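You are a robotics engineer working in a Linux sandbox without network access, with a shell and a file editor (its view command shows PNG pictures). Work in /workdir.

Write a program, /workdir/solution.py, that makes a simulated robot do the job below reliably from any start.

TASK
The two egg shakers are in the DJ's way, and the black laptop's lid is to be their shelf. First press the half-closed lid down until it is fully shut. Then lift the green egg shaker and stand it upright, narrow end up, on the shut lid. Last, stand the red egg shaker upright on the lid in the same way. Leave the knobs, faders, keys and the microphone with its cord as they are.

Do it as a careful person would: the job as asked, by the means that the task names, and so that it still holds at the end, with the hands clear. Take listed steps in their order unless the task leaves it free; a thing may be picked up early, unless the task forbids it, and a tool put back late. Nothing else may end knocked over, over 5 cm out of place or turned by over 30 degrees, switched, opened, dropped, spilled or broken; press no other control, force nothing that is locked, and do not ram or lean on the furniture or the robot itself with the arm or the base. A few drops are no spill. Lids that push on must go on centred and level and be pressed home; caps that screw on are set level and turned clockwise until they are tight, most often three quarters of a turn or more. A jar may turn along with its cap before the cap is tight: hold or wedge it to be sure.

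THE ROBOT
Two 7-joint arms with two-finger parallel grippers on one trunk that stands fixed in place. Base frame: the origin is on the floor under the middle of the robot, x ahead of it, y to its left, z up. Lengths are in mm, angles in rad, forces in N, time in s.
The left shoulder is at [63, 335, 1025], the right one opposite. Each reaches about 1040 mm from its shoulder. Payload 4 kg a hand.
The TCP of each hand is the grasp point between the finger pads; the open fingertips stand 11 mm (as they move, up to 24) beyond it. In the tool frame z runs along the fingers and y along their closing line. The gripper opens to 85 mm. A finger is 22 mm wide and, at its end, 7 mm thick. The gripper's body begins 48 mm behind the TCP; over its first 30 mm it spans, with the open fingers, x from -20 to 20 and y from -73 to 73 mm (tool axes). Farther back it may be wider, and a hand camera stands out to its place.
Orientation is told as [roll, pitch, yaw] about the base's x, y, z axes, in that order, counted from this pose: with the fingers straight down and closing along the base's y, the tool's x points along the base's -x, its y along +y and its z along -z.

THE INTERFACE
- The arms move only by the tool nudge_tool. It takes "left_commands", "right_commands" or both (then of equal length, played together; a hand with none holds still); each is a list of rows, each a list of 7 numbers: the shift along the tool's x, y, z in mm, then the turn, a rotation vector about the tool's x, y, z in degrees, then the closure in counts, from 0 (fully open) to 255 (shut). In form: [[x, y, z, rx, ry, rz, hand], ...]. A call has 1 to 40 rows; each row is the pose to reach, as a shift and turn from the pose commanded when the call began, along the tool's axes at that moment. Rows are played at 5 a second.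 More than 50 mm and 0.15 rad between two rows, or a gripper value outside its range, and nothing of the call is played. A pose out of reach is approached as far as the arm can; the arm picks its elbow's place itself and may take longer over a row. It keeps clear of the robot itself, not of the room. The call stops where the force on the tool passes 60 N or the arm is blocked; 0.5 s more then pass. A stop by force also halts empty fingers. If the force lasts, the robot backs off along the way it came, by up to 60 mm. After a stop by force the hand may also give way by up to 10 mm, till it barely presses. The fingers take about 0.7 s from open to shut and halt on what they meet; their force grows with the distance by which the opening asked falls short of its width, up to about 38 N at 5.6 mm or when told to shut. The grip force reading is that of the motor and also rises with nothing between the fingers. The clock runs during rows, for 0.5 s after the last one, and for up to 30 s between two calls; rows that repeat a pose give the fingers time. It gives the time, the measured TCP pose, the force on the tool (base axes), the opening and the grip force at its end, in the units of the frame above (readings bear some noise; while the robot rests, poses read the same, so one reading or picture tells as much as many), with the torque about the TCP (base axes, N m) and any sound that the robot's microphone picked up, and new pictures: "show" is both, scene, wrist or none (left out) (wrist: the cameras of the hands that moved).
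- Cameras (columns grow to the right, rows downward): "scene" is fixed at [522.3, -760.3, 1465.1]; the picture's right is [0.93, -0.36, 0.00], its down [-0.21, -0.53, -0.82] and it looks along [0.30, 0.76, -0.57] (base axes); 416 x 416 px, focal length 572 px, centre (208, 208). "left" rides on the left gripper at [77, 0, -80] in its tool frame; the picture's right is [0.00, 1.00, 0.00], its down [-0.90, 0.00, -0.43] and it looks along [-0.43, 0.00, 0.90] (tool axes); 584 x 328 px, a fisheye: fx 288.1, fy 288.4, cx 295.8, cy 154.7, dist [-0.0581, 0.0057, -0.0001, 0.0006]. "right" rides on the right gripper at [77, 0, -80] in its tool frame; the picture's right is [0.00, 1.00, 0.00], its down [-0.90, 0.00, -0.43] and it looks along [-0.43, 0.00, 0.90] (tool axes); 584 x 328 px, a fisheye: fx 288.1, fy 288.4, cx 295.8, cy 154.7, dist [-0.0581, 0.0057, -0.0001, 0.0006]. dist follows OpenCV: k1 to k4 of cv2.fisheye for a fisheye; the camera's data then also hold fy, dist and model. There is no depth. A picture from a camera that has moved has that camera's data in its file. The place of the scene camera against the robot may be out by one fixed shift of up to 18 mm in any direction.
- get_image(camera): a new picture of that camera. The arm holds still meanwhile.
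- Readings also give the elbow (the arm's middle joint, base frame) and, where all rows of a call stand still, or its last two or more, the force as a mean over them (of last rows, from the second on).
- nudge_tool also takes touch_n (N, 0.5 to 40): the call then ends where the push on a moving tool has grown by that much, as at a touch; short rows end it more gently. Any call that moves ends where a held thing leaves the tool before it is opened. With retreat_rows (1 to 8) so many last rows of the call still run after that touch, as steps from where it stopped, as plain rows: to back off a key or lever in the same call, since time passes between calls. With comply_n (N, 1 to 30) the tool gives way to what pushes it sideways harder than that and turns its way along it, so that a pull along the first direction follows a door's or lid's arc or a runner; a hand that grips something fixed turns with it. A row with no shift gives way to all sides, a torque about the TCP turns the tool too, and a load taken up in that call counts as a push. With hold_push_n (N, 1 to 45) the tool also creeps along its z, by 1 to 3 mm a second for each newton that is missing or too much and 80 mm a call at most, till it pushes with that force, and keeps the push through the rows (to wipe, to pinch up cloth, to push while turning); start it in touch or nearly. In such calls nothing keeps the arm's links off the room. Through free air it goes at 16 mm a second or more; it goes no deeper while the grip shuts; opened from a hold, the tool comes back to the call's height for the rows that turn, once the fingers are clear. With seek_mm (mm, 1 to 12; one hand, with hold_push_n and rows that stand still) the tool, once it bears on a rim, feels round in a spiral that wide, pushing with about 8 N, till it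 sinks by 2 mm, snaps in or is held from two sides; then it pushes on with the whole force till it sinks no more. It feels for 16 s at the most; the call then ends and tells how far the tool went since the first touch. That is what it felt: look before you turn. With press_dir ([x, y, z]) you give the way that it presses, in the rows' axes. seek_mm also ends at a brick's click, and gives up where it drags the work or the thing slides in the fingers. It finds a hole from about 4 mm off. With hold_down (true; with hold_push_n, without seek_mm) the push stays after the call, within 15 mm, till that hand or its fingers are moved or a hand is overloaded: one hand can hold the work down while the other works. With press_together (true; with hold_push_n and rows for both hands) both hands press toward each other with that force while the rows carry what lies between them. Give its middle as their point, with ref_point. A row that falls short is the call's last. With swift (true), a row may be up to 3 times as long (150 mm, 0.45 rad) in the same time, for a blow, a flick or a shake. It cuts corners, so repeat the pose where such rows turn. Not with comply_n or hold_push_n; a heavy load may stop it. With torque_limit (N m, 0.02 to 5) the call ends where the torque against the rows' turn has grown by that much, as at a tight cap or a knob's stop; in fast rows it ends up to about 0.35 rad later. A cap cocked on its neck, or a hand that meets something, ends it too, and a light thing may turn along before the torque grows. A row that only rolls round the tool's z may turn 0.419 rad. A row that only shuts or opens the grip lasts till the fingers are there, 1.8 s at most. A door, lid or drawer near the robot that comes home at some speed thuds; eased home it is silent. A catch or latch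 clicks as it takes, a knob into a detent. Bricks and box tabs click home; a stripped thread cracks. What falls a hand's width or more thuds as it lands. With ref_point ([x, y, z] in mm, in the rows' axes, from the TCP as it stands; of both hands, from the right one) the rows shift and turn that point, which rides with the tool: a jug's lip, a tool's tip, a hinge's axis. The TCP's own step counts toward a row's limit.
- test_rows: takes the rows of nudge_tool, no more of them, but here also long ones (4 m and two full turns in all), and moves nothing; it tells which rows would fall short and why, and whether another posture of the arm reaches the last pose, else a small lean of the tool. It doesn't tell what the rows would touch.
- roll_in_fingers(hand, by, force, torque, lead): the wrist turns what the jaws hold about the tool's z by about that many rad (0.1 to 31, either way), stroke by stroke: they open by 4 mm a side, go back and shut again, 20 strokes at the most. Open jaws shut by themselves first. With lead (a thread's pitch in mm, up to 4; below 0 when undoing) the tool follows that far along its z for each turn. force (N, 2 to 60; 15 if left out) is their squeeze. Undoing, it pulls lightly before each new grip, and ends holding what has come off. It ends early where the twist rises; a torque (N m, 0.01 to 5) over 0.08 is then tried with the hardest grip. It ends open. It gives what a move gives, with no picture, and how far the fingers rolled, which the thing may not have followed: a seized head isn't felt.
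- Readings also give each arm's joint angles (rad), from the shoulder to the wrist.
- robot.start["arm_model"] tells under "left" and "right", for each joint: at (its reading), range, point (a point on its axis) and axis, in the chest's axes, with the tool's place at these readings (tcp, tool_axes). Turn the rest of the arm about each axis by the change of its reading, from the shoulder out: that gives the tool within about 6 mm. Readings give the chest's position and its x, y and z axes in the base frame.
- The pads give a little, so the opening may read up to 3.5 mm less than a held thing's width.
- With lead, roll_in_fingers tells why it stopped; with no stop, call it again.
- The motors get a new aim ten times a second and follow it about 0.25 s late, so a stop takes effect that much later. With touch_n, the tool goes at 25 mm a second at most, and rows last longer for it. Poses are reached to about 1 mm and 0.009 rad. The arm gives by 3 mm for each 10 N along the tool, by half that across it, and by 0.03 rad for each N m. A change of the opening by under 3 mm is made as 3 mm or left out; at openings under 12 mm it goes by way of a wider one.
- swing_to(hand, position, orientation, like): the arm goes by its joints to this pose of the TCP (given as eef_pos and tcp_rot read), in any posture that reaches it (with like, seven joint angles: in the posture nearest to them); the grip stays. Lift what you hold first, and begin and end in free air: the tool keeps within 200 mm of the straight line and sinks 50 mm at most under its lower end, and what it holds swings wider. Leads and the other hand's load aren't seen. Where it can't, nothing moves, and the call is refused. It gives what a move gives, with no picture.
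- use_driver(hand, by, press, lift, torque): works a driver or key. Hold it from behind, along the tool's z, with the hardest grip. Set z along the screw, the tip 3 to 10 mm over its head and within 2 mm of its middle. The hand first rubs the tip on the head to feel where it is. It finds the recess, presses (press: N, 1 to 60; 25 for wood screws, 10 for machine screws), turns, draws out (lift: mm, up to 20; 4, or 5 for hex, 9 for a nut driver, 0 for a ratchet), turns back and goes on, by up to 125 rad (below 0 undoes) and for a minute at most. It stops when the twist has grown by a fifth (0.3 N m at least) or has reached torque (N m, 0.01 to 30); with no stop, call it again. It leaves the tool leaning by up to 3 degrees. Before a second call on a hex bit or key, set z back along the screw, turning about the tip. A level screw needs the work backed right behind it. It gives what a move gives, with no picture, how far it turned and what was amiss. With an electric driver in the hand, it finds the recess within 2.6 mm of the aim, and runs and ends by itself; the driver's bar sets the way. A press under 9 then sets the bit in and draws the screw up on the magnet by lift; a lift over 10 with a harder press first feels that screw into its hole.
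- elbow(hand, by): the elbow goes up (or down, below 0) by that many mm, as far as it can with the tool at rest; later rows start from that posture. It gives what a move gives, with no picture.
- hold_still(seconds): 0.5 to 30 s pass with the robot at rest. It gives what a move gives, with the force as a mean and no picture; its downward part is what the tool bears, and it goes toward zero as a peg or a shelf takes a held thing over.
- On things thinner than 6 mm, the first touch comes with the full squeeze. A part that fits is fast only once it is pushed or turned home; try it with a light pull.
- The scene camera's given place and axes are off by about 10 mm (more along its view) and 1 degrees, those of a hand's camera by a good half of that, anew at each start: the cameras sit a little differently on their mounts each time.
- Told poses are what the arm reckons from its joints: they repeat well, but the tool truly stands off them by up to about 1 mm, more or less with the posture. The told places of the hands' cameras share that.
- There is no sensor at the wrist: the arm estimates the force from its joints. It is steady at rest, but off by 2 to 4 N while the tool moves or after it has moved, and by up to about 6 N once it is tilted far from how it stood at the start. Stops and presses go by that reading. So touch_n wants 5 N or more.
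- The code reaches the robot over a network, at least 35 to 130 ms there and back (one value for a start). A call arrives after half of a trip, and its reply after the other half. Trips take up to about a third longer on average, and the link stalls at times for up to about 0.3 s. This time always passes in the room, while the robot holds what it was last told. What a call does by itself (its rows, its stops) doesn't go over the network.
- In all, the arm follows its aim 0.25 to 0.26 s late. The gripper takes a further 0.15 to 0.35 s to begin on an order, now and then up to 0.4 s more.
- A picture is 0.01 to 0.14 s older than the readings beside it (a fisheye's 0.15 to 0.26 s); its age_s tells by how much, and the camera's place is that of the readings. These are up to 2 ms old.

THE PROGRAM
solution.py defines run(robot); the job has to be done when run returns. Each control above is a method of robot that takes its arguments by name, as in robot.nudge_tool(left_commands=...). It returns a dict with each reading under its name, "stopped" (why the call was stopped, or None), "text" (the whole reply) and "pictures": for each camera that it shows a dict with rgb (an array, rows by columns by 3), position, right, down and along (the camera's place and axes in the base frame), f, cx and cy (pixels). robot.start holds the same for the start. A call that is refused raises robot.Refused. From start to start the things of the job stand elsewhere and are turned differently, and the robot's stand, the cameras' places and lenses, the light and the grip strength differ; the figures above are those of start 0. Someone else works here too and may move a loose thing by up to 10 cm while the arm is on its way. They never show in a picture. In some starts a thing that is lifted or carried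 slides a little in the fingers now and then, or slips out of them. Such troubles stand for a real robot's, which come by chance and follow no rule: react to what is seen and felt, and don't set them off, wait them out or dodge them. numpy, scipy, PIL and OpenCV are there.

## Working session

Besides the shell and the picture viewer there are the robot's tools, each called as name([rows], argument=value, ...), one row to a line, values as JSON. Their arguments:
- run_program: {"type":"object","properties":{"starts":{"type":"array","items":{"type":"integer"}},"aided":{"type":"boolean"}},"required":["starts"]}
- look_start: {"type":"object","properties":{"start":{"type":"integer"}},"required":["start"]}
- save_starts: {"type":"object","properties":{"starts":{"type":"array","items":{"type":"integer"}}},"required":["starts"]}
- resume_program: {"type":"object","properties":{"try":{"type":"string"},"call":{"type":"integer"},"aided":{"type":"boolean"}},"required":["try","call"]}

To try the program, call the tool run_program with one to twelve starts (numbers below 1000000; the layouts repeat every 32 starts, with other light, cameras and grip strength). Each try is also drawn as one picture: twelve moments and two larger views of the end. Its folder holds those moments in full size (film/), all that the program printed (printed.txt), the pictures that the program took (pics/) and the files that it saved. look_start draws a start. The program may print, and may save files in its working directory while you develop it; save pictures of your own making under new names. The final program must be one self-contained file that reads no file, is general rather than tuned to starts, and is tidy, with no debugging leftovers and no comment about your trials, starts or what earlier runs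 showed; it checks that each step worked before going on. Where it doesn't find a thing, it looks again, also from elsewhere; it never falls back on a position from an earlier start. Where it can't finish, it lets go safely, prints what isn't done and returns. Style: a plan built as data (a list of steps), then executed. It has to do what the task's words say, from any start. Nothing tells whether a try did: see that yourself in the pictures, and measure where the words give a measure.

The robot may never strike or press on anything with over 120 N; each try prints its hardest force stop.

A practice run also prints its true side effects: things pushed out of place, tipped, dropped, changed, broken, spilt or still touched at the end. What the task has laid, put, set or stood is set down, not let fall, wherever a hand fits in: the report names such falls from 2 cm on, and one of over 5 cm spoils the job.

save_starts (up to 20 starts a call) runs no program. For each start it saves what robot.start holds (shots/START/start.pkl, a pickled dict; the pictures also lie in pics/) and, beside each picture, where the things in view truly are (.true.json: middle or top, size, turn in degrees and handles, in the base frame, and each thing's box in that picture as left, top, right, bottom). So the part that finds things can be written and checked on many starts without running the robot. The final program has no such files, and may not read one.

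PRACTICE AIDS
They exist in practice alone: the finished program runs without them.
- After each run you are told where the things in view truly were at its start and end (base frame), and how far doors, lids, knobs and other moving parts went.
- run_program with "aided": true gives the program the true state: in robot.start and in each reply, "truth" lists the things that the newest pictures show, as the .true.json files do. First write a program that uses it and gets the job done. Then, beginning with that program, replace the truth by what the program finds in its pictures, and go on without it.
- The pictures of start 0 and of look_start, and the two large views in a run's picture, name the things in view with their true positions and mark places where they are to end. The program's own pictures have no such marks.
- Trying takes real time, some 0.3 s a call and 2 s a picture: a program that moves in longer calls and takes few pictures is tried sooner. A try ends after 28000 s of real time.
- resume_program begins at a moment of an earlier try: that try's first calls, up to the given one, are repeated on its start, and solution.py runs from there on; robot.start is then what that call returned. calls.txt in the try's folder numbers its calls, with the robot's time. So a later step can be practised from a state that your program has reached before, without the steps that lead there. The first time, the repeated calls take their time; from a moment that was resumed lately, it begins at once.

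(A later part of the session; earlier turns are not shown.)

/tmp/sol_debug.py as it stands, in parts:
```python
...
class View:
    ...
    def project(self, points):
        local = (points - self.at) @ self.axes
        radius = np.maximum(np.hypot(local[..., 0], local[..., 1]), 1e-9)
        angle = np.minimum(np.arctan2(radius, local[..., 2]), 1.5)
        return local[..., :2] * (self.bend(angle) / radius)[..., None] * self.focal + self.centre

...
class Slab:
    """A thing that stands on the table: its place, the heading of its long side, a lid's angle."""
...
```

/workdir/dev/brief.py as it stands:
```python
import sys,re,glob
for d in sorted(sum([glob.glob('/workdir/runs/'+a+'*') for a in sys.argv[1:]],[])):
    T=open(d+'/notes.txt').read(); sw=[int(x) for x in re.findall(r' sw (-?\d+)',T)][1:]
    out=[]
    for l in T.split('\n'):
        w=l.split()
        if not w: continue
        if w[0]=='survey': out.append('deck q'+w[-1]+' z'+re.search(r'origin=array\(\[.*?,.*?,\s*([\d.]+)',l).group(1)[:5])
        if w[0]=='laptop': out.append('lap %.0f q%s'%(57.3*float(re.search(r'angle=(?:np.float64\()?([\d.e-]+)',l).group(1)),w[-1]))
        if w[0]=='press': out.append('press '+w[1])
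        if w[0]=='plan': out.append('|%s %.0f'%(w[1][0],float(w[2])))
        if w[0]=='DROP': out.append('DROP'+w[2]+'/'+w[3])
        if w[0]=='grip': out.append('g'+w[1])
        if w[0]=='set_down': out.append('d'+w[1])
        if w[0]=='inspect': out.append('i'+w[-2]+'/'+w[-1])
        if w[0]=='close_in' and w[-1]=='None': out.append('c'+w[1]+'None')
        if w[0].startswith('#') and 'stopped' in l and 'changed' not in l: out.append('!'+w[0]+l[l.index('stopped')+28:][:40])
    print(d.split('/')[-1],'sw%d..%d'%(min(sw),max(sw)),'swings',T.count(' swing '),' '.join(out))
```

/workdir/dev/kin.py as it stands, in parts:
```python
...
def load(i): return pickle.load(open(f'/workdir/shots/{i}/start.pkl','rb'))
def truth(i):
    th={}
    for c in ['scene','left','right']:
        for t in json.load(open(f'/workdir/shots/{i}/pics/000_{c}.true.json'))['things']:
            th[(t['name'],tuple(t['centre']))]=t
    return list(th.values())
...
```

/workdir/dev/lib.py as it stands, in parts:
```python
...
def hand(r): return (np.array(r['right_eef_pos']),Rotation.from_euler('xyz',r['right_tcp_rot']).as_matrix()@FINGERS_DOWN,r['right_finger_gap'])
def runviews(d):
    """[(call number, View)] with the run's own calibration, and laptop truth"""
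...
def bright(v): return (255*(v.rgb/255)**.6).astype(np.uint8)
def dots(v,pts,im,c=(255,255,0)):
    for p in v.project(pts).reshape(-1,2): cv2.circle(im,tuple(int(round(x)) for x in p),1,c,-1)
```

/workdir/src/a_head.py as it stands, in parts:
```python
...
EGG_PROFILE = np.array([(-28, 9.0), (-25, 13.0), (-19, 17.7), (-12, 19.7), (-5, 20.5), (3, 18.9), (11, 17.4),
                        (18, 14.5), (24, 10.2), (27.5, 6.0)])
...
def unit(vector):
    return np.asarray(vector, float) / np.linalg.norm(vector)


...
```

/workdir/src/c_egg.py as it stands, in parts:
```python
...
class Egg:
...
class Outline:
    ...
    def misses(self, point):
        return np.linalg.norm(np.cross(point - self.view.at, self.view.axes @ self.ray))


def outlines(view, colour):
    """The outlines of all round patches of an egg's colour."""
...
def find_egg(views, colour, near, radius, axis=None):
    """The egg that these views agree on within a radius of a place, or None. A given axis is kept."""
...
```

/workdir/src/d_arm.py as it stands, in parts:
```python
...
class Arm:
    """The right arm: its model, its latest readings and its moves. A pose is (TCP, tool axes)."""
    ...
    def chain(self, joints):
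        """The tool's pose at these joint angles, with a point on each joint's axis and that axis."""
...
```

run_program(starts=[39,42,43,44])

```text
start 39: the program ran to its end; ended at 129 s after 83 calls; force stops 0; side effects: none; picture: runs/012_start39/film.png
truly, at the start (base frame, mm): laptop lid middle [913.0, -52.0, 885.0], turned to 30.0 degrees (shut 0.0, open 116.0); egg shaker middle [631.0, -139.0, 879.0], turned -3.0 degrees; laptop middle [902.0, -62.0, 810.0], turned -45.0 degrees; egg shaker middle [842.0, -316.0, 879.0], turned -65.0 degrees; jog wheel cover middle [452.0, 20.0, 800.0], turned 110.0 degrees; mixer channel one fader middle [558.0, 250.0, 880.0], slid to 57.0 (shut 0.0, open 60.0); mixer channel two fader middle [577.0, 228.0, 879.0], slid to 54.0 (shut 0.0, open 60.0); twist tie middle [543.0, 124.0, 802.0], turned -135.0 degrees; mixer channel three fader middle [599.0, 210.0, 880.0], slid to 57.0 (shut 0.0, open 60.0); controller left play key middle [538.0, -207.0, 837.0], slid to -0.0 (shut 0.0, open 2.0); mixer channel four fader middle [619.0, 190.0, 880.0], slid to 57.0 (shut 0.0, open 60.0); controller left cue key middle [558.0, -225.0, 837.0], slid to -0.0 (shut 0.0, open 2.0); mixer channel one pan knob middle [587.0, 278.0, 886.0], turned to 135.0 degrees (shut 0.0, open 270.0); controller left pad one middle [560.0, -184.0, 837.0], slid to -0.0 (shut 0.0, open 2.0); jog wheel cover middle [455.0, -95.0, 800.0], turned -153.0 degrees; mixer channel five fader middle [639.0, 170.0, 880.0], slid to 57.0 (shut 0.0, open 60.0)
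truly, at the end (base frame, mm): laptop lid middle [901.0, -64.0, 826.0], turned to -0.0 degrees (shut 0.0, open 116.0); egg shaker middle [806.0, -44.0, 857.0], turned -4.0 degrees; laptop middle [902.0, -62.0, 810.0], turned -45.0 degrees; egg shaker middle [893.0, -128.0, 857.0], turned -40.0 degrees; controller left gain knob middle [741.0, -172.0, 846.0], turned to 135.0 degrees (shut 0.0, open 270.0); controller left treble knob middle [723.0, -189.0, 846.0], turned to 135.0 degrees (shut 0.0, open 270.0); controller browse knob middle [767.0, -200.0, 845.0], turned to 0.0 degrees (shut 0.0, open 270.0); controller left bass knob middle [706.0, -207.0, 846.0], turned to 135.0 degrees (shut 0.0, open 270.0); controller master knob middle [746.0, -221.0, 846.0], turned to 135.0 degrees (shut 0.0, open 270.0); controller right gain knob middle [795.0, -225.0, 846.0], turned to 135.0 degrees (shut 0.0, open 270.0); controller left filter knob middle [688.0, -225.0, 846.0], turned to 135.0 degrees (shut 0.0, open 270.0); left jog wheel middle [649.0, -151.0, 844.0], turned to 0.4 degrees (shut 0.0, open 360.0); controller right treble knob middle [778.0, -243.0, 846.0], turned to 135.0 degrees (shut 0.0, open 270.0); controller load key middle [729.0, -238.0, 837.0], slid to -0.0 (shut 0.0, open 2.0); controller right bass knob middle [760.0, -260.0, 846.0], turned to 135.0 degrees (shut 0.0, open 270.0); controller left channel fader middle [686.0, -253.0, 843.0], slid to 40.0 (shut 0.0, open 40.0)
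truly, parts that move: laptop lid turns from 0 (shut) to 116 (open) degrees: 30 at the start, -0 to 30 on the way, -0 at the end; mixer channel one fader slides from 0 (shut) to 60 (open) mm: 57 at the start, 57 to 57 on the way, 57 at the end; mixer channel two fader slides from 0 (shut) to 60 (open) mm: 54 at the start, 54 to 54 on the way, 54 at the end; mixer channel three fader slides from 0 (shut) to 60 (open) mm: 57 at the start, 57 to 57 on the way, 57 at the end; controller left play key slides from 0 (shut) to 2 (open) mm: -0 at the start, -0 to -0 on the way, -0 at the end; mixer channel four fader slides from 0 (shut) to 60 (open) mm: 57 at the start, 57 to 57 on the way, 57 at the end; controller left cue key slides from 0 (shut) to 2 (open) mm: -0 at the start, -0 to -0 on the way, -0 at the end; mixer channel one pan knob turns from 0 (shut) to 270 (open) degrees: 135 at the start, 135 to 135 on the way, 135 at the end
Done: find the egg shakers and the controller.
Done: press the laptop's lid shut.
The green egg shaker slipped out of the fingers; looking for it.
Done: stand the green egg shaker on the lid.
Done: stand the red egg shaker on the lid.
Done: check the shelf with the hand clear.

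start 42: the program ran to its end; ended at 231 s after 156 calls; force stops 0; side effects: shaker tipped; picture: runs/012_start42/film.png
truly, at the start (base frame, mm): laptop lid middle [659.0, -682.0, 885.0], turned to 30.0 degrees (shut 0.0, open 116.0); egg shaker middle [431.0, -562.0, 879.0], turned -166.0 degrees; laptop middle [644.0, -682.0, 810.0], turned -90.0 degrees; egg shaker middle [419.0, -796.0, 879.0], turned -84.0 degrees; mixer channel one fader middle [622.0, -218.0, 880.0], slid to 57.0 (shut 0.0, open 60.0); controller crossfader middle [285.0, -685.0, 843.0], slid to 22.0 (shut 0.0, open 44.0); mixer channel one pan knob middle [661.0, -218.0, 886.0], turned to 135.0 degrees (shut 0.0, open 270.0); mixer channel two fader middle [619.0, -246.0, 879.0], slid to 54.0 (shut 0.0, open 60.0); mixer channel one echo knob middle [684.0, -218.0, 889.0], turned to 0.0 degrees (shut 0.0, open 270.0); controller left tempo slider middle [313.0, -614.0, 843.0], slid to 20.0 (shut 0.0, open 40.0); controller left sync key middle [285.0, -581.0, 837.0], slid to -0.0 (shut 0.0, open 2.0); controller right channel fader middle [316.0, -704.0, 843.0], slid to 0.0 (shut 0.0, open 40.0); mixer channel two pan knob middle [661.0, -246.0, 886.0], turned to 135.0 degrees (shut 0.0, open 270.0); controller right sync key middle [287.0, -763.0, 837.0], slid to -0.0 (shut 0.0, open 2.0); controller left cue key middle [285.0, -554.0, 837.0], slid to -0.0 (shut 0.0, open 2.0); controller left pad four middle [316.0, -592.0, 837.0], slid to -0.0 (shut 0.0, open 2.0)
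truly, at the end (base frame, mm): laptop lid middle [642.0, -682.0, 826.0], turned to -0.0 degrees (shut 0.0, open 116.0); egg shaker middle [594.0, -601.0, 857.0], turned -161.0 degrees; laptop middle [644.0, -682.0, 810.0], turned -90.0 degrees; egg shaker middle [407.0, -565.0, 870.0], turned 58.0 degrees; left jog wheel middle [402.0, -566.0, 844.0], turned to 0.3 degrees (shut 0.0, open 360.0); controller left gain knob middle [453.0, -645.0, 846.0], turned to 135.0 degrees (shut 0.0, open 270.0); controller left treble knob middle [428.0, -645.0, 846.0], turned to 135.0 degrees (shut 0.0, open 270.0); controller left bass knob middle [403.0, -646.0, 846.0], turned to 135.0 degrees (shut 0.0, open 270.0); controller left filter knob middle [378.0, -646.0, 846.0], turned to 135.0 degrees (shut 0.0, open 270.0); controller browse knob middle [451.0, -683.0, 845.0], turned to 0.0 degrees (shut 0.0, open 270.0); controller master knob middle [421.0, -684.0, 846.0], turned to 135.0 degrees (shut 0.0, open 270.0); drumstick middle [500.0, -572.0, 807.0], turned 89.0 degrees; controller load key middle [397.0, -684.0, 837.0], slid to -0.0 (shut 0.0, open 2.0); controller cord middle [472.0, -638.0, 803.0]; drumstick middle [515.0, -557.0, 807.0], turned 89.0 degrees; controller left channel fader middle [356.0, -664.0, 843.0], slid to 40.0 (shut 0.0, open 40.0)
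truly, parts that move: laptop lid turns from 0 (shut) to 116 (open) degrees: 30 at the start, -0 to 30 on the way, -0 at the end; mixer channel one fader slides from 0 (shut) to 60 (open) mm: 57 at the start, 57 to 57 on the way, 57 at the end; controller crossfader slides from 0 (shut) to 44 (open) mm: 22 at the start, 22 to 22 on the way, 22 at the end; mixer channel one pan knob turns from 0 (shut) to 270 (open) degrees: 135 at the start, 135 to 135 on the way, 135 at the end; mixer channel two fader slides from 0 (shut) to 60 (open) mm: 54 at the start, 54 to 54 on the way, 54 at the end; mixer channel one echo knob turns from 0 (shut) to 270 (open) degrees: 0 at the start, 0 to 0 on the way, 0 at the end; controller left tempo slider slides from 0 (shut) to 40 (open) mm: 20 at the start, 20 to 20 on the way, 20 at the end; controller left sync key slides from 0 (shut) to 2 (open) mm: -0 at the start, -0 to -0 on the way, -0 at the end
Done: find the egg shakers and the controller.
Done: press the laptop's lid shut.
Done: stand the green egg shaker on the lid.
The red egg shaker slipped out of the fingers; looking for it.
Stopped: the red egg shaker would not stand on the lid.
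Not done: stand the red egg shaker on the lid; check the shelf with the hand clear.

start 43: the program ran to its end; ended at 214 s after 135 calls; force stops 0; side effects: none; picture: runs/012_start43/film.png
truly, at the start (base frame, mm): laptop lid middle [948.0, -16.0, 885.0], turned to 30.0 degrees (shut 0.0, open 116.0); egg shaker middle [681.0, -94.0, 879.0], turned 101.0 degrees; laptop middle [938.0, -27.0, 810.0], turned -45.0 degrees; egg shaker middle [853.0, -281.0, 879.0], turned -135.0 degrees; microphone yoke middle [439.0, 48.0, 1234.0], turned to 0.0 degrees (shut -60.0, open 60.0); broadcast microphone middle [407.0, 25.0, 1203.0], turned to -0.0 degrees (shut -40.0, open 30.0); microphone boom arm middle [521.0, 195.0, 1334.0], turned to -0.0 degrees (shut -22.0, open 25.0); controller left play key middle [574.0, -171.0, 837.0], slid to -0.0 (shut 0.0, open 2.0); controller left cue key middle [593.0, -190.0, 837.0], slid to -0.0 (shut 0.0, open 2.0); controller left pad one middle [595.0, -149.0, 837.0], slid to -0.0 (shut 0.0, open 2.0); controller left sync key middle [612.0, -209.0, 837.0], slid to -0.0 (shut 0.0, open 2.0); controller left pad two middle [611.0, -164.0, 837.0], slid to -0.0 (shut 0.0, open 2.0); controller left pad three middle [627.0, -180.0, 837.0], slid to -0.0 (shut 0.0, open 2.0); jog wheel cover middle [491.0, -60.0, 800.0], turned -153.0 degrees; controller left pad four middle [643.0, -195.0, 837.0], slid to -0.0 (shut 0.0, open 2.0); controller left tempo slider middle [656.0, -213.0, 843.0], slid to 20.0 (shut 0.0, open 40.0)
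truly, at the end (base frame, mm): laptop lid middle [936.0, -28.0, 826.0], turned to -0.0 degrees (shut 0.0, open 116.0); egg shaker middle [844.0, -7.0, 857.0], turned 105.0 degrees; laptop middle [938.0, -27.0, 810.0], turned -45.0 degrees; egg shaker middle [959.0, -121.0, 857.0], turned -26.0 degrees; microphone yoke middle [426.0, 57.0, 1234.0], turned to -0.7 degrees (shut -60.0, open 60.0); broadcast microphone middle [393.0, 35.0, 1203.0], turned to -0.1 degrees (shut -40.0, open 30.0); microphone boom arm middle [512.0, 201.0, 1334.0], turned to -1.7 degrees (shut -22.0, open 25.0); controller left gain knob middle [776.0, -136.0, 846.0], turned to 135.0 degrees (shut 0.0, open 270.0); controller browse knob middle [802.0, -164.0, 845.0], turned to 0.0 degrees (shut 0.0, open 270.0); controller left treble knob middle [759.0, -154.0, 846.0], turned to 135.0 degrees (shut 0.0, open 270.0); controller master knob middle [781.0, -186.0, 846.0], turned to 135.0 degrees (shut 0.0, open 270.0); controller right gain knob middle [831.0, -189.0, 846.0], turned to 135.0 degrees (shut 0.0, open 270.0); controller left bass knob middle [741.0, -172.0, 846.0], turned to 135.0 degrees (shut 0.0, open 270.0); controller right treble knob middle [813.0, -207.0, 846.0], turned to 135.0 degrees (shut 0.0, open 270.0); controller left filter knob middle [724.0, -190.0, 846.0], turned to 135.0 degrees (shut 0.0, open 270.0); controller right bass knob middle [796.0, -225.0, 846.0], turned to 135.0 degrees (shut 0.0, open 270.0)
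truly, parts that move: laptop lid turns from 0 (shut) to 116 (open) degrees: 30 at the start, -0 to 30 on the way, -0 at the end; microphone yoke turns from -60 (shut) to 60 (open) degrees: 0 at the start, -0.7 to 0 on the way, -0.7 at the end; broadcast microphone turns from -40 (shut) to 30 (open) degrees: -0 at the start, -0.1 to -0 on the way, -0.1 at the end; microphone boom arm turns from -22 (shut) to 25 (open) degrees: -0 at the start, -1.7 to -0 on the way, -1.7 at the end; controller left play key slides from 0 (shut) to 2 (open) mm: -0 at the start, -0 to -0 on the way, -0 at the end; controller left cue key slides from 0 (shut) to 2 (open) mm: -0 at the start, -0 to -0 on the way, -0 at the end; controller left pad one slides from 0 (shut) to 2 (open) mm: -0 at the start, -0 to -0 on the way, -0 at the end; controller left sync key slides from 0 (shut) to 2 (open) mm: -0 at the start, -0 to -0 on the way, -0 at the end
Done: find the egg shakers and the controller.
Done: press the laptop's lid shut.
Done: stand the green egg shaker on the lid.
The red egg shaker slipped out of the fingers; looking for it.
The red egg shaker slipped out of the fingers; looking for it.
Done: stand the red egg shaker on the lid.
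Done: check the shelf with the hand clear.

start 44: the program ran to its end; ended at 217 s after 120 calls; force stops 0; side effects: none; picture: runs/012_start44/film.png
truly, at the start (base frame, mm): laptop lid middle [948.0, -87.0, 885.0], turned to 30.0 degrees (shut 0.0, open 116.0); egg shaker middle [659.0, -205.0, 879.0], turned 139.0 degrees; laptop middle [938.0, -97.0, 810.0], turned -45.0 degrees; egg shaker middle [853.0, -352.0, 879.0], turned -135.0 degrees; microphone yoke middle [439.0, -23.0, 1234.0], turned to 0.0 degrees (shut -60.0, open 60.0); broadcast microphone middle [407.0, -46.0, 1203.0], turned to -0.0 degrees (shut -40.0, open 30.0); mixer channel three fader middle [634.0, 175.0, 880.0], slid to 57.0 (shut 0.0, open 60.0); mixer channel four fader middle [654.0, 154.0, 880.0], slid to 57.0 (shut 0.0, open 60.0); mixer channel two fader middle [612.0, 193.0, 879.0], slid to 54.0 (shut 0.0, open 60.0); mixer channel five fader middle [674.0, 134.0, 880.0], slid to 57.0 (shut 0.0, open 60.0); mixer monitor fader middle [680.0, 48.0, 873.0], slid to -0.0 (shut 0.0, open 60.0); mixer channel one fader middle [594.0, 215.0, 880.0], slid to 57.0 (shut 0.0, open 60.0); mixer channel six fader middle [695.0, 114.0, 880.0], slid to 57.0 (shut 0.0, open 60.0); mixer echo return fader middle [696.0, 33.0, 873.0], slid to -0.0 (shut 0.0, open 60.0); mixer channel three pan knob middle [662.0, 203.0, 886.0], turned to 135.0 degrees (shut 0.0, open 270.0); mixer channel four pan knob middle [682.0, 183.0, 886.0], turned to 135.0 degrees (shut 0.0, open 270.0)
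truly, at the end (base frame, mm): laptop lid middle [936.0, -99.0, 826.0], turned to -0.0 degrees (shut 0.0, open 116.0); egg shaker middle [843.0, -78.0, 857.0], turned 149.0 degrees; laptop middle [938.0, -97.0, 810.0], turned -45.0 degrees; egg shaker middle [958.0, -193.0, 857.0], turned 97.0 degrees; microphone yoke middle [439.0, -23.0, 1234.0], turned to 0.0 degrees (shut -60.0, open 60.0); broadcast microphone middle [407.0, -46.0, 1203.0], turned to -0.0 degrees (shut -40.0, open 30.0); controller left gain knob middle [776.0, -207.0, 846.0], turned to 135.0 degrees (shut 0.0, open 270.0); controller left treble knob middle [759.0, -225.0, 846.0], turned to 135.0 degrees (shut 0.0, open 270.0); controller browse knob middle [802.0, -235.0, 845.0], turned to 0.0 degrees (shut 0.0, open 270.0); controller master knob middle [781.0, -256.0, 846.0], turned to 135.0 degrees (shut 0.0, open 270.0); controller left bass knob middle [741.0, -242.0, 846.0], turned to 135.0 degrees (shut 0.0, open 270.0); controller right gain knob middle [831.0, -260.0, 846.0], turned to 135.0 degrees (shut 0.0, open 270.0); controller right treble knob middle [813.0, -278.0, 846.0], turned to 135.0 degrees (shut 0.0, open 270.0); controller left filter knob middle [724.0, -260.0, 846.0], turned to 135.0 degrees (shut 0.0, open 270.0); controller right bass knob middle [796.0, -296.0, 846.0], turned to 135.0 degrees (shut 0.0, open 270.0); controller load key middle [764.0, -273.0, 837.0], slid to -0.0 (shut 0.0, open 2.0)
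truly, parts that move: laptop lid turns from 0 (shut) to 116 (open) degrees: 30 at the start, -0 to 30 on the way, -0 at the end; microphone yoke turns from -60 (shut) to 60 (open) degrees: 0 at the start, 0 to 0 on the way, 0 at the end; broadcast microphone turns from -40 (shut) to 30 (open) degrees: -0 at the start, -0 to -0 on the way, -0 at the end; mixer channel three fader slides from 0 (shut) to 60 (open) mm: 57 at the start, 57 to 57 on the way, 57 at the end; mixer channel four fader slides from 0 (shut) to 60 (open) mm: 57 at the start, 57 to 57 on the way, 57 at the end; mixer channel two fader slides from 0 (shut) to 60 (open) mm: 54 at the start, 54 to 54 on the way, 54 at the end; mixer channel five fader slides from 0 (shut) to 60 (open) mm: 57 at the start, 57 to 57 on the way, 57 at the end; mixer monitor fader slides from 0 (shut) to 60 (open) mm: -0 at the start, -0 to -0 on the way, -0 at the end
Done: find the egg shakers and the controller.
Done: press the laptop's lid shut.
Done: stand the green egg shaker on the lid.
The red egg shaker slipped out of the fingers; looking for it.
Done: stand the red egg shaker on the lid.
Done: check the shelf with the hand clear.
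```

```bash
cd /workdir; python3 dev/brief.py 012; grep -c elbow runs/012*/notes.txt; sed -n '/DROP/,$p' runs/012_start42/notes.txt | grep -v '#' | cut -c1-135 | tail -32; sed -n '/DROP/,$p' runs/012_start43/notes.txt | grep -v close_in | cut -c1-110 | head -75
```

```text
012_start39 sw26..61 swings 1 deck q0.67 z800.1 lap 31 q0.59 press 29.29 lap 0 q0.4 |g 25 g38.8 DROP2/13 i0.36/2 |g 25 g39.2 d-0.74 i0.19/2 |r 35 g38.8 d1.57 i0.14/2
012_start42 sw-37..58 swings 3 deck q0.71 z798.1 lap 30 q0.47 press 30.63 lap 5 q0.48 |g 25 g41.4 d-1.05 i0.19/2 |r 20 g41.0 DROP6/12 i0.21/2 i0.21/3 |r 100 g40.7 d1.95 i0.26/2 i0.27/3 |r 55 |r 60 c45None i0.26/2 i0.28/3 |r 60 |r 60 c45None i0.27/2 i0.26/3 |r 55 c45None i0.26/2 i0.26/3 |r 55 |r 60 c45None i0.28/2 i0.29/3 |r 55
012_start43 sw7..68 swings 2 deck q0.69 z800.3 lap 30 q0.64 press 28.72 lap 0 q0.35 |g 30 g41.1 d-0.27 i0.19/2 |r 45 g41.7 DROP6/13 i0.29/2 i0.26/3 |r -150 g50.7 i0.28/2 i0.27/3 |r 90 g56.1 d3.96 d3.96 i0.22/2 i0.24/3 |r 65 g38.4 d4.21 d4.11 i0.18/2
012_start44 sw12..69 swings 4 deck q0.68 z800.4 lap 31 q0.67 press 28.22 lap 0 q0.46 |g 25 g41.6 d-0.09 i0.15/2 |r 40 g42.0 DROP4/13 i0.24/2 i0.23/3 |r 120 g38.4 d2.83 i0.23/2 i0.23/3 |r 65 g39.7 d1.95 i0.15/2
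runs/012_start39/notes.txt:0
runs/012_start42/notes.txt:7
runs/012_start43/notes.txt:3
runs/012_start44/notes.txt:4
grip 40.7
set_down 1.95 stopped in row 19 (right hand): the force on the tool change
inspect red [ 406.86 -564.92  868.65] [ 0.84 -0.54 -0.1 ] 0.26 2
inspect red [ 406.73 -564.95  868.35] [ 0.84 -0.54 -0.1 ] 0.27 3
plan red 55.0 [ 3.1   0.   12.13] 85.0 [ 593.41 -721.51  855.15] [0. 0. 1.] 2.2
close_in 70 (array([ 398.56, -560.11,  863.02]), np.float64(1.1385474378083429))
plan red 60.0 [ 3.33  0.   12.5 ] 85.0 [ 593.41 -721.51  855.15] [0. 0. 1.] 3.5
close_in 70 (array([ 399.71, -560.64,  863.62]), np.float64(1.0821186449286258))
close_in 45 None
inspect red [ 406.9  -565.05  868.89] [ 0.84 -0.54 -0.1 ] 0.26 2
inspect red [ 406.68 -565.16  868.55] [ 0.84 -0.54 -0.1 ] 0.28 3
plan red 60.0 [3.33 0.   8.5 ] 85.0 [ 593.41 -721.51  855.15] [0. 0. 1.] 2.19
close_in 70 (array([ 399.18, -560.74,  862.93]), np.float64(1.0818699370564926))
plan red 60.0 [ 3.33  0.   12.5 ] 85.0 [ 593.41 -721.51  855.15] [0. 0. 1.] 3.53
close_in 70 (array([ 398.92, -560.79,  863.2 ]), np.float64(1.0298512075789328))
close_in 45 None
inspect red [ 406.61 -565.02  868.49] [ 0.84 -0.54 -0.09] 0.27 2
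inspect red [ 406.62 -564.98  868.02] [ 0.84 -0.54 -0.1 ] 0.26 3
plan red 55.0 [ 3.1   0.   12.13] 85.0 [ 593.41 -721.51  855.15] [0. 0. 1.] 2.2
close_in 70 (array([ 398.76, -560.61,  864.12]), np.float64(1.09361380161828))
close_in 45 None
inspect red [ 406.99 -565.03  868.43] [ 0.84 -0.54 -0.09] 0.26 2
inspect red [ 406.78 -565.13  868.26] [ 0.84 -0.54 -0.1 ] 0.26 3
plan red 55.0 [ 3.1   0.   12.13] 85.0 [ 593.41 -721.51  855.15] [0. 0. 1.] 2.2
close_in 70 (array([ 398.37, -560.05,  863.59]), np.float64(1.0691732764147284))
plan red 60.0 [ 3.33  0.   12.5 ] 85.0 [ 593.41 -721.51  855.15] [0. 0. 1.] 3.32
close_in 70 (array([ 400.22, -560.57,  863.38]), np.float64(1.0843150021787755))
close_in 45 None
inspect red [ 407.07 -564.79  868.56] [ 0.84 -0.53 -0.1 ] 0.28 2
inspect red [ 406.9  -564.88  868.07] [ 0.84 -0.54 -0.09] 0.29 3
plan red 55.0 [ 3.1   0.   12.13] 85.0 [ 593.41 -721.51  855.15] [0. 0. 1.] 2.2
close_in 70 (array([ 397.77, -560.34,  862.8 ]), np.float64(1.021539065870903))
DROP 2 6 13 [ 0.    0.   23.24]
   #54 nudge 90.2 [ 875. -151.  922.] gap 0.0 sw 29 [-0.08  1.   -0.59  1.08  0.75  0.42 -0.7 ] 
   #55 nudge 91.1 [ 876. -150.  940.] gap 0.0 sw 30 [-0.08  0.99 -0.61  1.06  0.73  0.46 -0.67] 
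   #56 nudge 94.1 [ 774. -185. 1045.] gap 84.9 sw 39 [-0.16  0.82 -0.85  0.95  0.67  1.08 -0.18] 
   #58 nudge 95.9 [ 844. -140.  950.] gap 84.9 sw 37 [ 0.03  1.05 -0.71  0.73  0.74  1.02 -0.29] 
   #60 nudge 97.7 [ 829. -199.  948.] gap 84.9 sw 56 [-0.45  1.11 -1.1   1.15  0.74  0.6   0.3 ] 
inspect red [ 924.72 -120.8   849.3 ] [ 0.08  0.93 -0.36] 0.29 2
   #62 nudge 99.9 [ 808. -137.  954.] gap 84.9 sw 7 [ 0.21  0.76 -0.14  1.31  0.55  0.37 -0.59] 
inspect red [ 924.38 -120.95  849.13] [ 0.08  0.93 -0.36] 0.26 3
plan red -150.0 [-1.19 -0.81 11.33] 85.0 [ 682.77 -118.39  871.34] [-0.48 -0.8  -0.37] 8.09
   #64 elbow 104.9 [ 808. -137.  954.] gap 84.9 sw 38 [-0.11  0.91 -0.83  1.29  1.34  0.68 -1.03] 
   #65 nudge 106.0 [ 870. -126.  927.] gap 84.9 sw 42 [ 0.    1.07 -0.81  1.    1.31  0.77 -1.  ] 
   #67 nudge 107.0 [ 885. -126.  906.] gap 84.9 sw 42 [ 0.01  1.12 -0.8   0.94  1.31  0.74 -0.98] 
   #69 nudge 108.0 [ 886. -125.  904.] gap 84.9 sw 42 [ 0.02  1.13 -0.8   0.93  1.31  0.75 -0.98] 
   #71 nudge 111.0 [ 916. -123.  862.] gap 84.9 sw 43 [ 0.06  1.24 -0.78  0.78  1.29  0.72 -0.91] 
   #73 nudge 113.0 [ 917. -123.  867.] gap 50.7 sw 43 [ 0.06  1.24 -0.78  0.78  1.29  0.72 -0.91] 
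grip 50.7
   #74 nudge 114.7 [ 916. -122.  893.] gap 48.3 sw 44 [ 0.07  1.22 -0.8   0.75  1.25  0.77 -0.85] 
   #75 nudge 116.4 [ 917. -124.  941.] gap 48.3 sw 47 [ 0.07  1.18 -0.86  0.68  1.22  0.86 -0.76] 
   #76 nudge 118.3 [ 815. -160. 1043.] gap 85.2 sw 57 [-0.09  1.01 -1.11  0.69  0.97  1.25 -0.2 ] 
   #78 nudge 119.9 [ 764. -132.  946.] gap 85.2 sw 55 [-0.03  1.07 -1.05  0.79  0.98  1.31 -0.38] 
   #80 nudge 122.1 [ 720. -207.  955.] gap 85.2 sw 63 [-0.69  1.08 -1.34  1.58  1.12  0.57 -0.07] 
inspect red [ 822.03 -114.51  836.07] [-0.55  0.75 -0.36] 0.28 2
   #82 nudge 124.4 [ 701. -138.  949.] gap 85.2 sw 8 [ 0.2   0.57 -0.21  1.73  1.18  0.24 -1.24] 
inspect red [ 821.84 -114.58  835.54] [-0.56  0.74 -0.36] 0.27 3
plan red 90.0 [-1. -0. 11.] 85.0 [ 682.77 -118.39  871.34] [-0.93  0.36  0.  ] 6.76
   #84 nudge 128.9 [ 784. -107.  924.] gap 85.2 sw 34 [ 0.15  0.99 -0.67  0.94  0.98  1.06 -0.13] 
   #86 nudge 129.9 [ 797. -109.  896.] gap 85.2 sw 33 [ 0.16  1.04 -0.64  0.92  0.99  1.03 -0.14] 
   #88 nudge 130.9 [ 796. -108.  895.] gap 85.2 sw 33 [ 0.16  1.04 -0.64  0.93  0.99  1.02 -0.14] 
   #90 nudge 133.9 [ 817. -111.  846.] gap 85.2 sw 33 [ 0.17  1.13 -0.61  0.87  1.01  0.97 -0.13] 
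   #92 nudge 135.7 [ 818. -111.  847.] gap 56.1 sw 33 [ 0.17  1.13 -0.61  0.86  1.    0.97 -0.13] 
grip 56.1
   #93 nudge 137.1 [ 817. -112.  897.] gap 56.1 sw 34 [ 0.17  1.08 -0.63  0.81  0.95  1.06 -0.06] 
   #94 nudge 139.6 [ 681. -122.  906.] gap 56.1 sw 54 [-0.31  1.04 -1.1   1.22  0.67  1.    0.59] 
   #95 nudge 144.0 [ 681. -122.  886.] gap 56.1 sw 54 [-0.32  1.07 -1.1   1.25  0.7   0.96  0.58] stopped in r
set_down 3.96 stopped in row 19 (right hand): the force on the tool change
   #96 nudge 145.5 [ 682. -122.  886.] gap 56.1 sw 54 [-0.31  1.07 -1.1   1.24  0.7   0.96  0.58] stopped in r
set_down 3.96 stopped in row 5 (right hand): the force on the tool changed
   #97 nudge 147.3 [ 681. -122.  886.] gap 78.0 sw 54 [-0.31  1.07 -1.1   1.24  0.7   0.96  0.58] 
   #98 nudge 150.4 [ 672. -147.  975.] gap 78.0 sw 54 [-0.37  0.96 -1.16  1.16  0.6   1.13  0.64] 
   #99 nudge 152.7 [ 626. -137.  983.] gap 84.9 sw 30 [-0.12  0.66 -0.8   1.38  0.59  1.02 -0.41] 
   #101 nudge 154.7 [ 602. -198.  953.] gap 84.9 sw 42 [-0.8   0.76 -1.15  1.96  0.75  0.21  0.11] 
inspect red [ 683.91 -115.72  870.2 ] [-0.94  0.35 -0.05] 0.22 2
   #103 nudge 155.9 [ 595. -177.  949.] gap 84.9 sw 20 [-0.43  0.49 -0.7   2.07  0.62 -0.04 -0.16] 
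   #104 elbow 161.0 [ 594. -177.  949.] gap 84.9 sw 35 [-0.64  0.65 -1.09  2.06 -1.37 -0.26  1.91] 
   #105 nudge 162.4 [ 584. -142.  945.] gap 84.9 sw 37 [-0.36  0.66 -1.13  2.08 -1.34 -0.72  1.43] 
inspect red [ 683.8  -115.92  870.31] [-0.93  0.35 -0.06] 0.24 3
plan red 65.0 [ 3.53  0.   12.89] 85.0 [ 956.73 -119.46  857.34] [0. 0. 1.] 4.2
   #107 nudge 164.2 [ 584. -142. 1060.] gap 84.9 sw 35 [-0.54  0.5  -1.35  1.88 -1.87 -0.75  1.95] 
   #108 swing 173.2 [ 649. -106. 1059.] gap 84.9 sw 36 [ 0.09  0.69 -0.91  1.2   1.    1.33  1.78] 
   #109 nudge 174.6 [ 648. -105.  963.] gap 84.9 sw 35 [ 0.09  0.76 -0.85  1.4   1.11  1.14  1.58] 
   #111 nudge 175.6 [ 656. -109.  935.] gap 84.9 sw 34 [ 0.09  0.8  -0.82  1.42  1.15  1.09  1.55] 
   #113 nudge 176.6 [ 656. -110.  936.] gap 84.9 sw 34 [ 0.08  0.79 -0.82  1.43  1.15  1.09  1.56] 
   #115 nudge 179.7 [ 676. -115.  884.] gap 84.9 sw 34 [ 0.1   0.88 -0.76  1.42  1.21  1.02  1.52] 
   #117 nudge 181.9 [ 676. -115.  885.] gap 38.4 sw 34 [ 0.1   0.88 -0.76  1.42  1.21  1.02  1.52] 
grip 38.4
   #118 nudge 183.1 [ 676. -115.  915.] gap 38.4 sw 35 [ 0.08  0.85 -0.81  1.38  1.17  1.08  1.57] 
   #119 nudge 184.6 [ 676. -116. 1060.] gap 38.4 sw 38 [ 0.09  0.73 -0.9   1.11  1.02  1.35  1.84] 
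REFUSED swing
   #120 nudge 191.6 [ 944. -118. 1061.] gap 38.4 sw 14 [ 0.28  0.97 -0.25  0.85  1.35  0.57 -1.32] 
   #121 elbow 193.3 [ 944. -118. 1061.] gap 38.4 sw 38 [ 0.14  1.05 -0.72  0.84  1.73  0.76 -1.34] 
   #122 nudge 195.9 [ 942. -118.  887.] gap 38.4 sw 32 [ 0.15  1.24 -0.57  0.98  2.08  0.69 -1.82] 
   #123 nudge 200.3 [ 943. -118.  864.] gap 38.4 sw 32 [ 0.16  1.27 -0.56  0.97  2.13  0.69 -1.88] stopped in 
set_down 4.21 stopped in row 19 (right hand): the force on the tool change
   #124 nudge 202.2 [ 943. -118.  864.] gap 38.4 sw 32 [ 0.16  1.28 -0.56  0.97  2.14  0.69 -1.89] stopped in 
set_down 4.11 stopped in row 7 (right hand): the force on the tool changed
   #125 nudge 203.9 [ 943. -118.  864.] gap 63.3 sw 32 [ 0.16  1.27 -0.56  0.97  2.14  0.69 -1.89] 
   #126 nudge 206.2 [ 884. -113.  923.] gap 63.3 sw 30 [ 0.14  1.09 -0.58  1.25  2.13  0.8  -1.98] 
   #127 nudge 208.7 [ 871. -141.  948.] gap 85.2 sw 53 [-0.02  1.14 -0.98  0.69  1.05  1.02 -0.36] 
   #129 nudge 210.6 [ 863. -196.  951.] gap 85.2 sw 68 [-0.41  1.23 -1.29  0.98  0.95  0.75  0.26] 
inspect red [ 958.75 -120.    859.55] [0. 0. 1.] 0.18 2
   #131 nudge 212.3 [ 797. -153.  964.] gap 85.2 sw 61 [-0.47  1.11 -1.24  1.31  1.03  0.55 -0.  ] 
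   #133 nudge 213.8 [ 799. -121. 1057.] gap 85.2 sw 48 [-0.07  0.93 -0.96  0.76  0.73  1.14 -0.02] 
```

```bash
cd /workdir; grep -n -B1 "close_in 70 (array(\[ 398.56" runs/012_start42/notes.txt | cut -c1-120; grep -n "sw -" runs/012_start42/notes.txt | cut -c1-120; cat > dev/w5.py <<'E'
exec(open('/workdir/dev/lib.py').read())
out,lap,L=runviews('/workdir/runs/012_start42')
egg=np.array([406.8,-565,868.5]); ax=unit([.84,-.54,-.1]); ims=[]
for n,v in out:
    if n<85: continue
    e=find_egg([v],'red',egg,130,ax); print(n,v.hand[0].round(),e and (e.centre,round(e.misfit,2)))
    if len(ims)<4 and (e is None or e.misfit>.8):
        im=bright(v); side=np.linalg.svd([ax])[2][1:]
        dots(v,np.array([egg+h*ax+r*(np.cos(a)*side[0]+np.sin(a)*side[1]) for h,r in EGG_PROFILE for a in np.arange(0,6.28,.4)]),im); ims.append(im)
cv2.imwrite('/workdir/dev/o.png',np.hstack(ims[:2])[...,::-1])
E
python3 dev/w5.py | head -12
```

```text
90-   #91 nudge 165.8 [ 447. -588.  952.] gap 84.7 sw 21 [-0.7   1.01 -0.39  0.79  0.26  2.05 -0.18] 
91:close_in 70 (array([ 398.56, -560.11,  863.02]), np.float64(1.1385474378083429))
1:   #1 nudge 1.4 [ 284. -685. 1079.] gap 85.1 sw -1 [-0.94  0.26  0.09  1.45 -0.02  1.44 -2.11] 
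59:   #63 elbow 98.1 [ 495. -699.  945.] gap 85.1 sw -31 [-0.14  0.59  1.05  2.07  1.42 -0.84 -1.25] 
60:   #64 nudge 99.1 [ 510. -679.  943.] gap 85.1 sw -32 [ 0.08  0.58  1.08  2.11  1.32 -0.57 -1.47] 
61:   #65 nudge 100.1 [ 518. -667.  940.] gap 85.1 sw -31 [ 0.17  0.57  1.05  2.09  1.38 -0.4  -1.67] 
64:   #67 nudge 111.9 [ 517. -666. 1058.] gap 85.1 sw -37 [ 0.45  0.49  1.46  1.9   2.08 -0.61 -2.35] 
86 [ 363. -538.  985.] (array([ 406.6, -565.1,  868.4]), np.float64(0.26))
88 [ 349. -558.  981.] (array([ 407.1, -564.7,  869. ]), np.float64(0.26))
90 [ 369. -536.  986.] (array([ 406.5, -565. ,  868. ]), np.float64(0.3))
92 [ 447. -588.  952.] (array([ 398.5, -560.1,  863. ]), np.float64(1.14))
95 [ 436. -585.  949.] (array([ 399.6, -560.6,  863.6]), np.float64(1.08))
97 [ 426. -577.  924.] None
100 [ 373. -546. 1066.] (array([ 406.3, -565.1,  868.9]), np.float64(0.21))
103 [ 363. -537.  984.] (array([ 406.8, -565.1,  868.9]), np.float64(0.25))
105 [ 349. -558.  982.] (array([ 407. , -565. ,  868.8]), np.float64(0.28))
107 [ 370. -535.  986.] (array([ 406.1, -565.4,  868. ]), np.float64(0.3))
109 [ 443. -587.  951.] (array([ 399.1, -560.7,  862.9]), np.float64(1.08))
112 [ 437. -584.  950.] (array([ 398.8, -560.7,  863.1]), np.float64(1.03))
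```

View /workdir/dev/o.png

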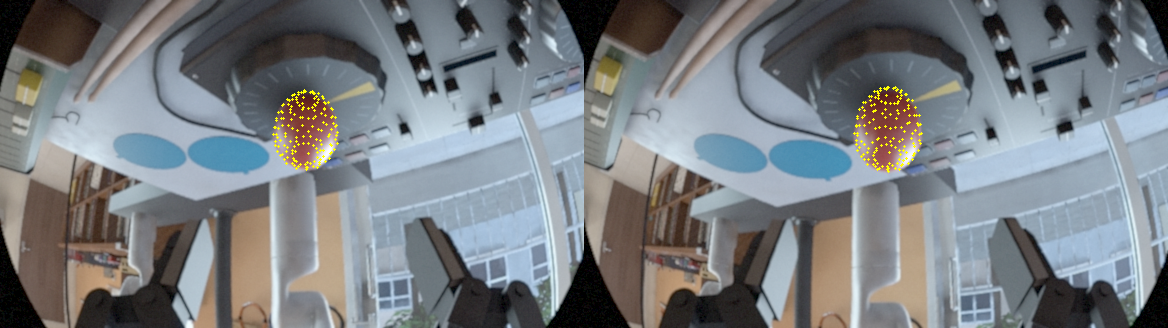

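```bash
cd /workdir; cat > dev/w6.py <<'E'
exec(open('/workdir/dev/lib.py').read())
def make(loss,fs,cap):
  def fit(seen, centre, axis, turning=False):
    sideways = np.linalg.svd([axis])[2][1:] * turning
    stiffness = np.r_[0, 0, 0, 0.01, 0.01, 3, np.full(3 * len(seen), 2.5)]
    def pose(x): return centre + x[:3], unit(axis + x[3:5] @ sideways / 30)
    def gaps(x):
        middle, way = pose(x)
        return x[5] + np.concatenate([each.gaps(middle + shift, way) for each, shift in zip(seen, x[6:].reshape(-1, 3))])
    best = least_squares(lambda x: np.r_[gaps(x), stiffness * x], np.zeros(len(stiffness)), loss="soft_l1", max_nfev=30)
    if loss=='asym':
        def f(x):
            g=gaps(x); return np.r_[np.where(g>0,fs*np.tanh(g/fs),g),stiffness*x]
        best = least_squares(f, best.x, loss='soft_l1', max_nfev=30)
        return Egg(*pose(best.x), np.mean(abs(np.minimum(gaps(best.x),cap))), seen)
    if loss: best = least_squares(lambda x: np.r_[gaps(x), stiffness * x], best.x, loss=loss,f_scale=fs, max_nfev=30)
    return Egg(*pose(best.x), np.mean(np.minimum(abs(gaps(best.x)),cap)), seen)
  return fit
out,lap,L=runviews('/workdir/runs/012_start42')
egg=np.array([406.8,-565,868.5]); ax=unit([.84,-.54,-.1])
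for n,v in out:
    if n not in (86,92,95,97,109): continue
    o=min(outlines(v,'red'),key=lambda o:o.misses(egg)); 
    print(n,len(o.normals),np.round(o.gaps(egg,ax)[::2],1))
    for a in ((None,1,99),('cauchy',.5,2),('arctan',.7,2),('asym',1.,2)):
        e=make(*a)([o],o.rough,ax); print('   ',a,e.centre-egg,round(e.misfit,2))
v=dict(out)[97]; p=v.project(egg[None])[0].round().astype(int); print(p)
cv2.imwrite('/workdir/dev/o.png',cv2.resize(v.rgb[p[1]-70:p[1]+70,p[0]-70:p[0]+70,::-1],None,fx=3,fy=3))
E
python3 dev/w6.py
```

```text
86 48 [-0.3 -0.2 -0.4 -0.4 -0.1  0.9 -0.4 -0.  -0.3  0.  -0.1  0.3  0.6 -0.   0.4  0.1  0.3  0.8 -0.   0.7 -0.2 -0.4 -0.2 -0.4]
    (None, 1, 99) [-0.2 -0.1 -0.1] 0.26
    ('cauchy', 0.5, 2) [-0.2 -0.1  0.2] 0.26
    ('arctan', 0.7, 2) [-0.2 -0.1  0.2] 0.26
    ('asym', 1.0, 2) [-0.2 -0.1  0.3] 0.26
92 48 [1.9 3.6 7.4 5.9 2.8 1.2 1.1 1.2 1.2 1.5 2.6 5.6 3.7 1.  0.6 2.  2.  2.6 3.1 2.9 2.9 2.3 1.  1.3]
    (None, 1, 99) [-8.3  4.9 -5.5] 1.14
    ('cauchy', 0.5, 2) [-7.3  4.3 -4.5] 0.76
    ('arctan', 0.7, 2) [-7.2  4.1 -4.4] 0.76
    ('asym', 1.0, 2) [-6.7  3.9 -4.1] 0.77
95 48 [1.7 2.8 6.3 5.9 2.8 1.2 0.1 0.4 0.5 1.  1.9 5.2 3.2 0.8 0.9 2.7 2.8 3.2 3.2 2.9 3.  3.2 1.4 1.5]
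    (None, 1, 99) [-7.2  4.4 -4.9] 1.08
    ('cauchy', 0.5, 2) [-6.1  3.6 -3.7] 0.74
    ('arctan', 0.7, 2) [-5.9  3.5 -3.5] 0.74
    ('asym', 1.0, 2) [-5.8  3.4 -3.4] 0.75
97 48 [2.3 5.1 9.7 8.2 4.2 2.4 1.2 0.8 1.  2.  3.6 7.5 5.  1.1 0.6 1.9 2.7 3.  3.5 3.1 3.3 3.1 1.7 1.6]
    (None, 1, 99) [-7.3  4.4 -4.4] 1.6
    ('cauchy', 0.5, 2) [-5.7  3.5 -3. ] 0.91
    ('arctan', 0.7, 2) [-5.5  3.3 -2.8] 0.91
    ('asym', 1.0, 2) [-5.1  3.1 -2.6] 0.95
109 48 [0.9 2.3 5.9 6.2 3.5 1.9 0.9 1.2 1.3 1.7 2.5 5.1 3.9 1.2 0.8 2.1 2.1 2.4 2.7 2.5 2.3 2.1 0.8 0.6]
    (None, 1, 99) [-7.7  4.3 -5.6] 1.08
    ('cauchy', 0.5, 2) [-6.7  3.6 -4.4] 0.76
    ('arctan', 0.7, 2) [-6.5  3.4 -4.2] 0.76
    ('asym', 1.0, 2) [-6.2  3.3 -4.1] 0.77
[309 158]
```

View /workdir/dev/o.png

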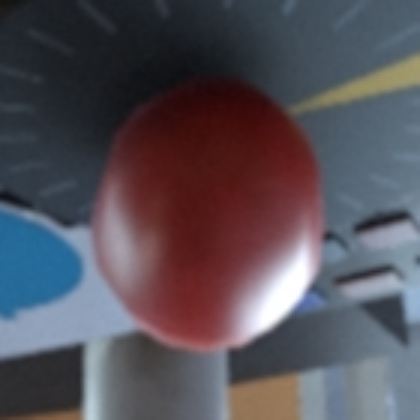

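```bash
cd /workdir; cat > dev/w7.py <<'E'
exec(open('/workdir/dev/lib.py').read())
import json
class R: pass
def seg(p0,p1,n=12): return np.linspace(p0,p1,n)
def micpts(lap):
    # table frame from the laptop's pose
    Rz=Rotation.from_rotvec([0,0,lap.yaw+np.pi/4]).as_matrix(); o=lap.origin*[1,1,0]
    c=np.array([-530,51,1203.]); ax=np.array([-.4,-.92,0])
    return seg(c-60*ax,c+65*ax)@Rz.T+o
def dist(arm,q,M):
    (tcp,A),P,_=arm.chain(q); fl=tcp-150*A[:,2]
    parts={'upper':(seg(P[1],P[3]),48),'fore':(seg(P[3],P[5]),45),'wrist':(seg(P[5],fl),45),'cam':(np.array([tcp+A@[85,0,-95],tcp+A@[0,55,-60],tcp+A@[0,-55,-60]]),28)}
    return min((np.linalg.norm(p[:,None]-M,axis=-1).min()-r-32,k) for k,(p,r) in parts.items())
if __name__=='__main__':
  for d in sorted(sum([glob.glob('/workdir/runs/'+a+'*') for a in sys.argv[1:]],[])):
    n=int(d.split('start')[1])%32; r=R(); r.start=kin.load(n); arm=Arm(r); T=kin.truth(n)
    lap=[t for t in T if t['name']=='laptop'][0]; lap=Slab(np.r_[lap['centre'][:2],800.],np.radians(lap['yaw'])); M=micpts(lap)
    L=pickle.load(open(d+'/log.pkl','rb')); out=[]; q0=np.array(r.start['right_joint angles'])
    for i,(nm,k,rep) in enumerate(L):
        if nm=='get_image': continue
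        q=np.array(rep['right_joint angles']); x=min(dist(arm,q0+s*(q-q0),M) for s in np.linspace(0.1,1,10)); e=dist(arm,q,M); q0=q
        out.append((round(x[0]),round(e[0]),x[1],'#%d'%(i+1),nm[:2]))
    print(d[14:],' '.join('%d/%d:%s%s%s'%o for o in sorted(out)[:5]))
E
python3 dev/w7.py 006 007 008 011 012
```

```text
006_start2 93/94:wrist#23nu 94/94:fore#25nu 94/94:fore#27nu 95/106:fore#29nu 97/119:fore#33nu
007_start1 91/91:fore#25nu 91/91:fore#27nu 94/119:fore#28nu 119/119:fore#32nu 119/122:fore#30nu
007_start10 84/87:upper#1nu 91/151:upper#2sw 96/96:upper#34nu 96/98:upper#35nu 99/106:upper#36nu
007_start35 73/79:wrist#23nu 78/98:fore#33nu 79/79:fore#25nu 79/79:fore#27nu 80/92:fore#29nu
007_start50 112/162:fore#33nu 115/164:fore#23nu 143/143:fore#37nu 146/283:cam#1nu 151/151:fore#36nu
007_start58 119/119:fore#23nu 119/119:fore#25nu 119/122:fore#27nu 122/129:fore#29nu 127/127:fore#32nu
007_start62 111/111:fore#23nu 111/111:fore#25nu 112/114:fore#27nu 115/124:fore#29nu 122/122:fore#32nu
008_start33 62/227:cam#1nu 90/90:fore#23nu 90/97:fore#25nu 97/97:fore#27nu 98/108:fore#29nu
008_start34 81/99:fore#23nu 91/96:wrist#27nu 94/136:fore#35nu 95/95:fore#25nu 95/99:wrist#28sw
008_start36 104/191:cam#1nu 108/108:fore#23nu 108/108:fore#25nu 108/109:fore#27nu 110/116:fore#29nu
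008_start37 39/51:fore#47nu 42/42:fore#45nu 50/50:fore#60nu 50/52:fore#61nu 50/110:wrist#48sw
011_start38 70/70:fore#27nu 72/72:fore#23nu 72/75:fore#25nu 72/211:cam#1nu 73/99:fore#28nu
011_start39 -19/-19:fore#132nu -19/-16:fore#133nu -16/-14:fore#134nu -12/16:fore#135nu -6/-6:fore#131nu
011_start40 81/81:upper#85nu 82/99:upper#87nu 85/215:cam#1nu 88/88:upper#113nu 89/106:upper#115nu
011_start41 54/67:wrist#71nu 60/60:fore#46nu 64/103:fore#48nu 70/70:fore#69nu 109/221:cam#1nu
012_start39 86/220:cam#1nu 107/107:fore#23nu 107/109:fore#25nu 108/108:fore#27nu 109/119:fore#29nu
012_start42 -19/-19:upper#65nu -18/5:upper#67nu -18/117:upper#68sw -17/-17:upper#64nu 4/4:upper#63el
012_start43 -40/96:cam#108sw 49/49:fore#109nu 49/52:fore#111nu 52/52:fore#113nu 54/72:fore#115nu
012_start44 45/47:wrist#93nu 49/49:fore#91nu 61/61:upper#82nu 64/106:upper#83nu 64/187:wrist#94sw
```

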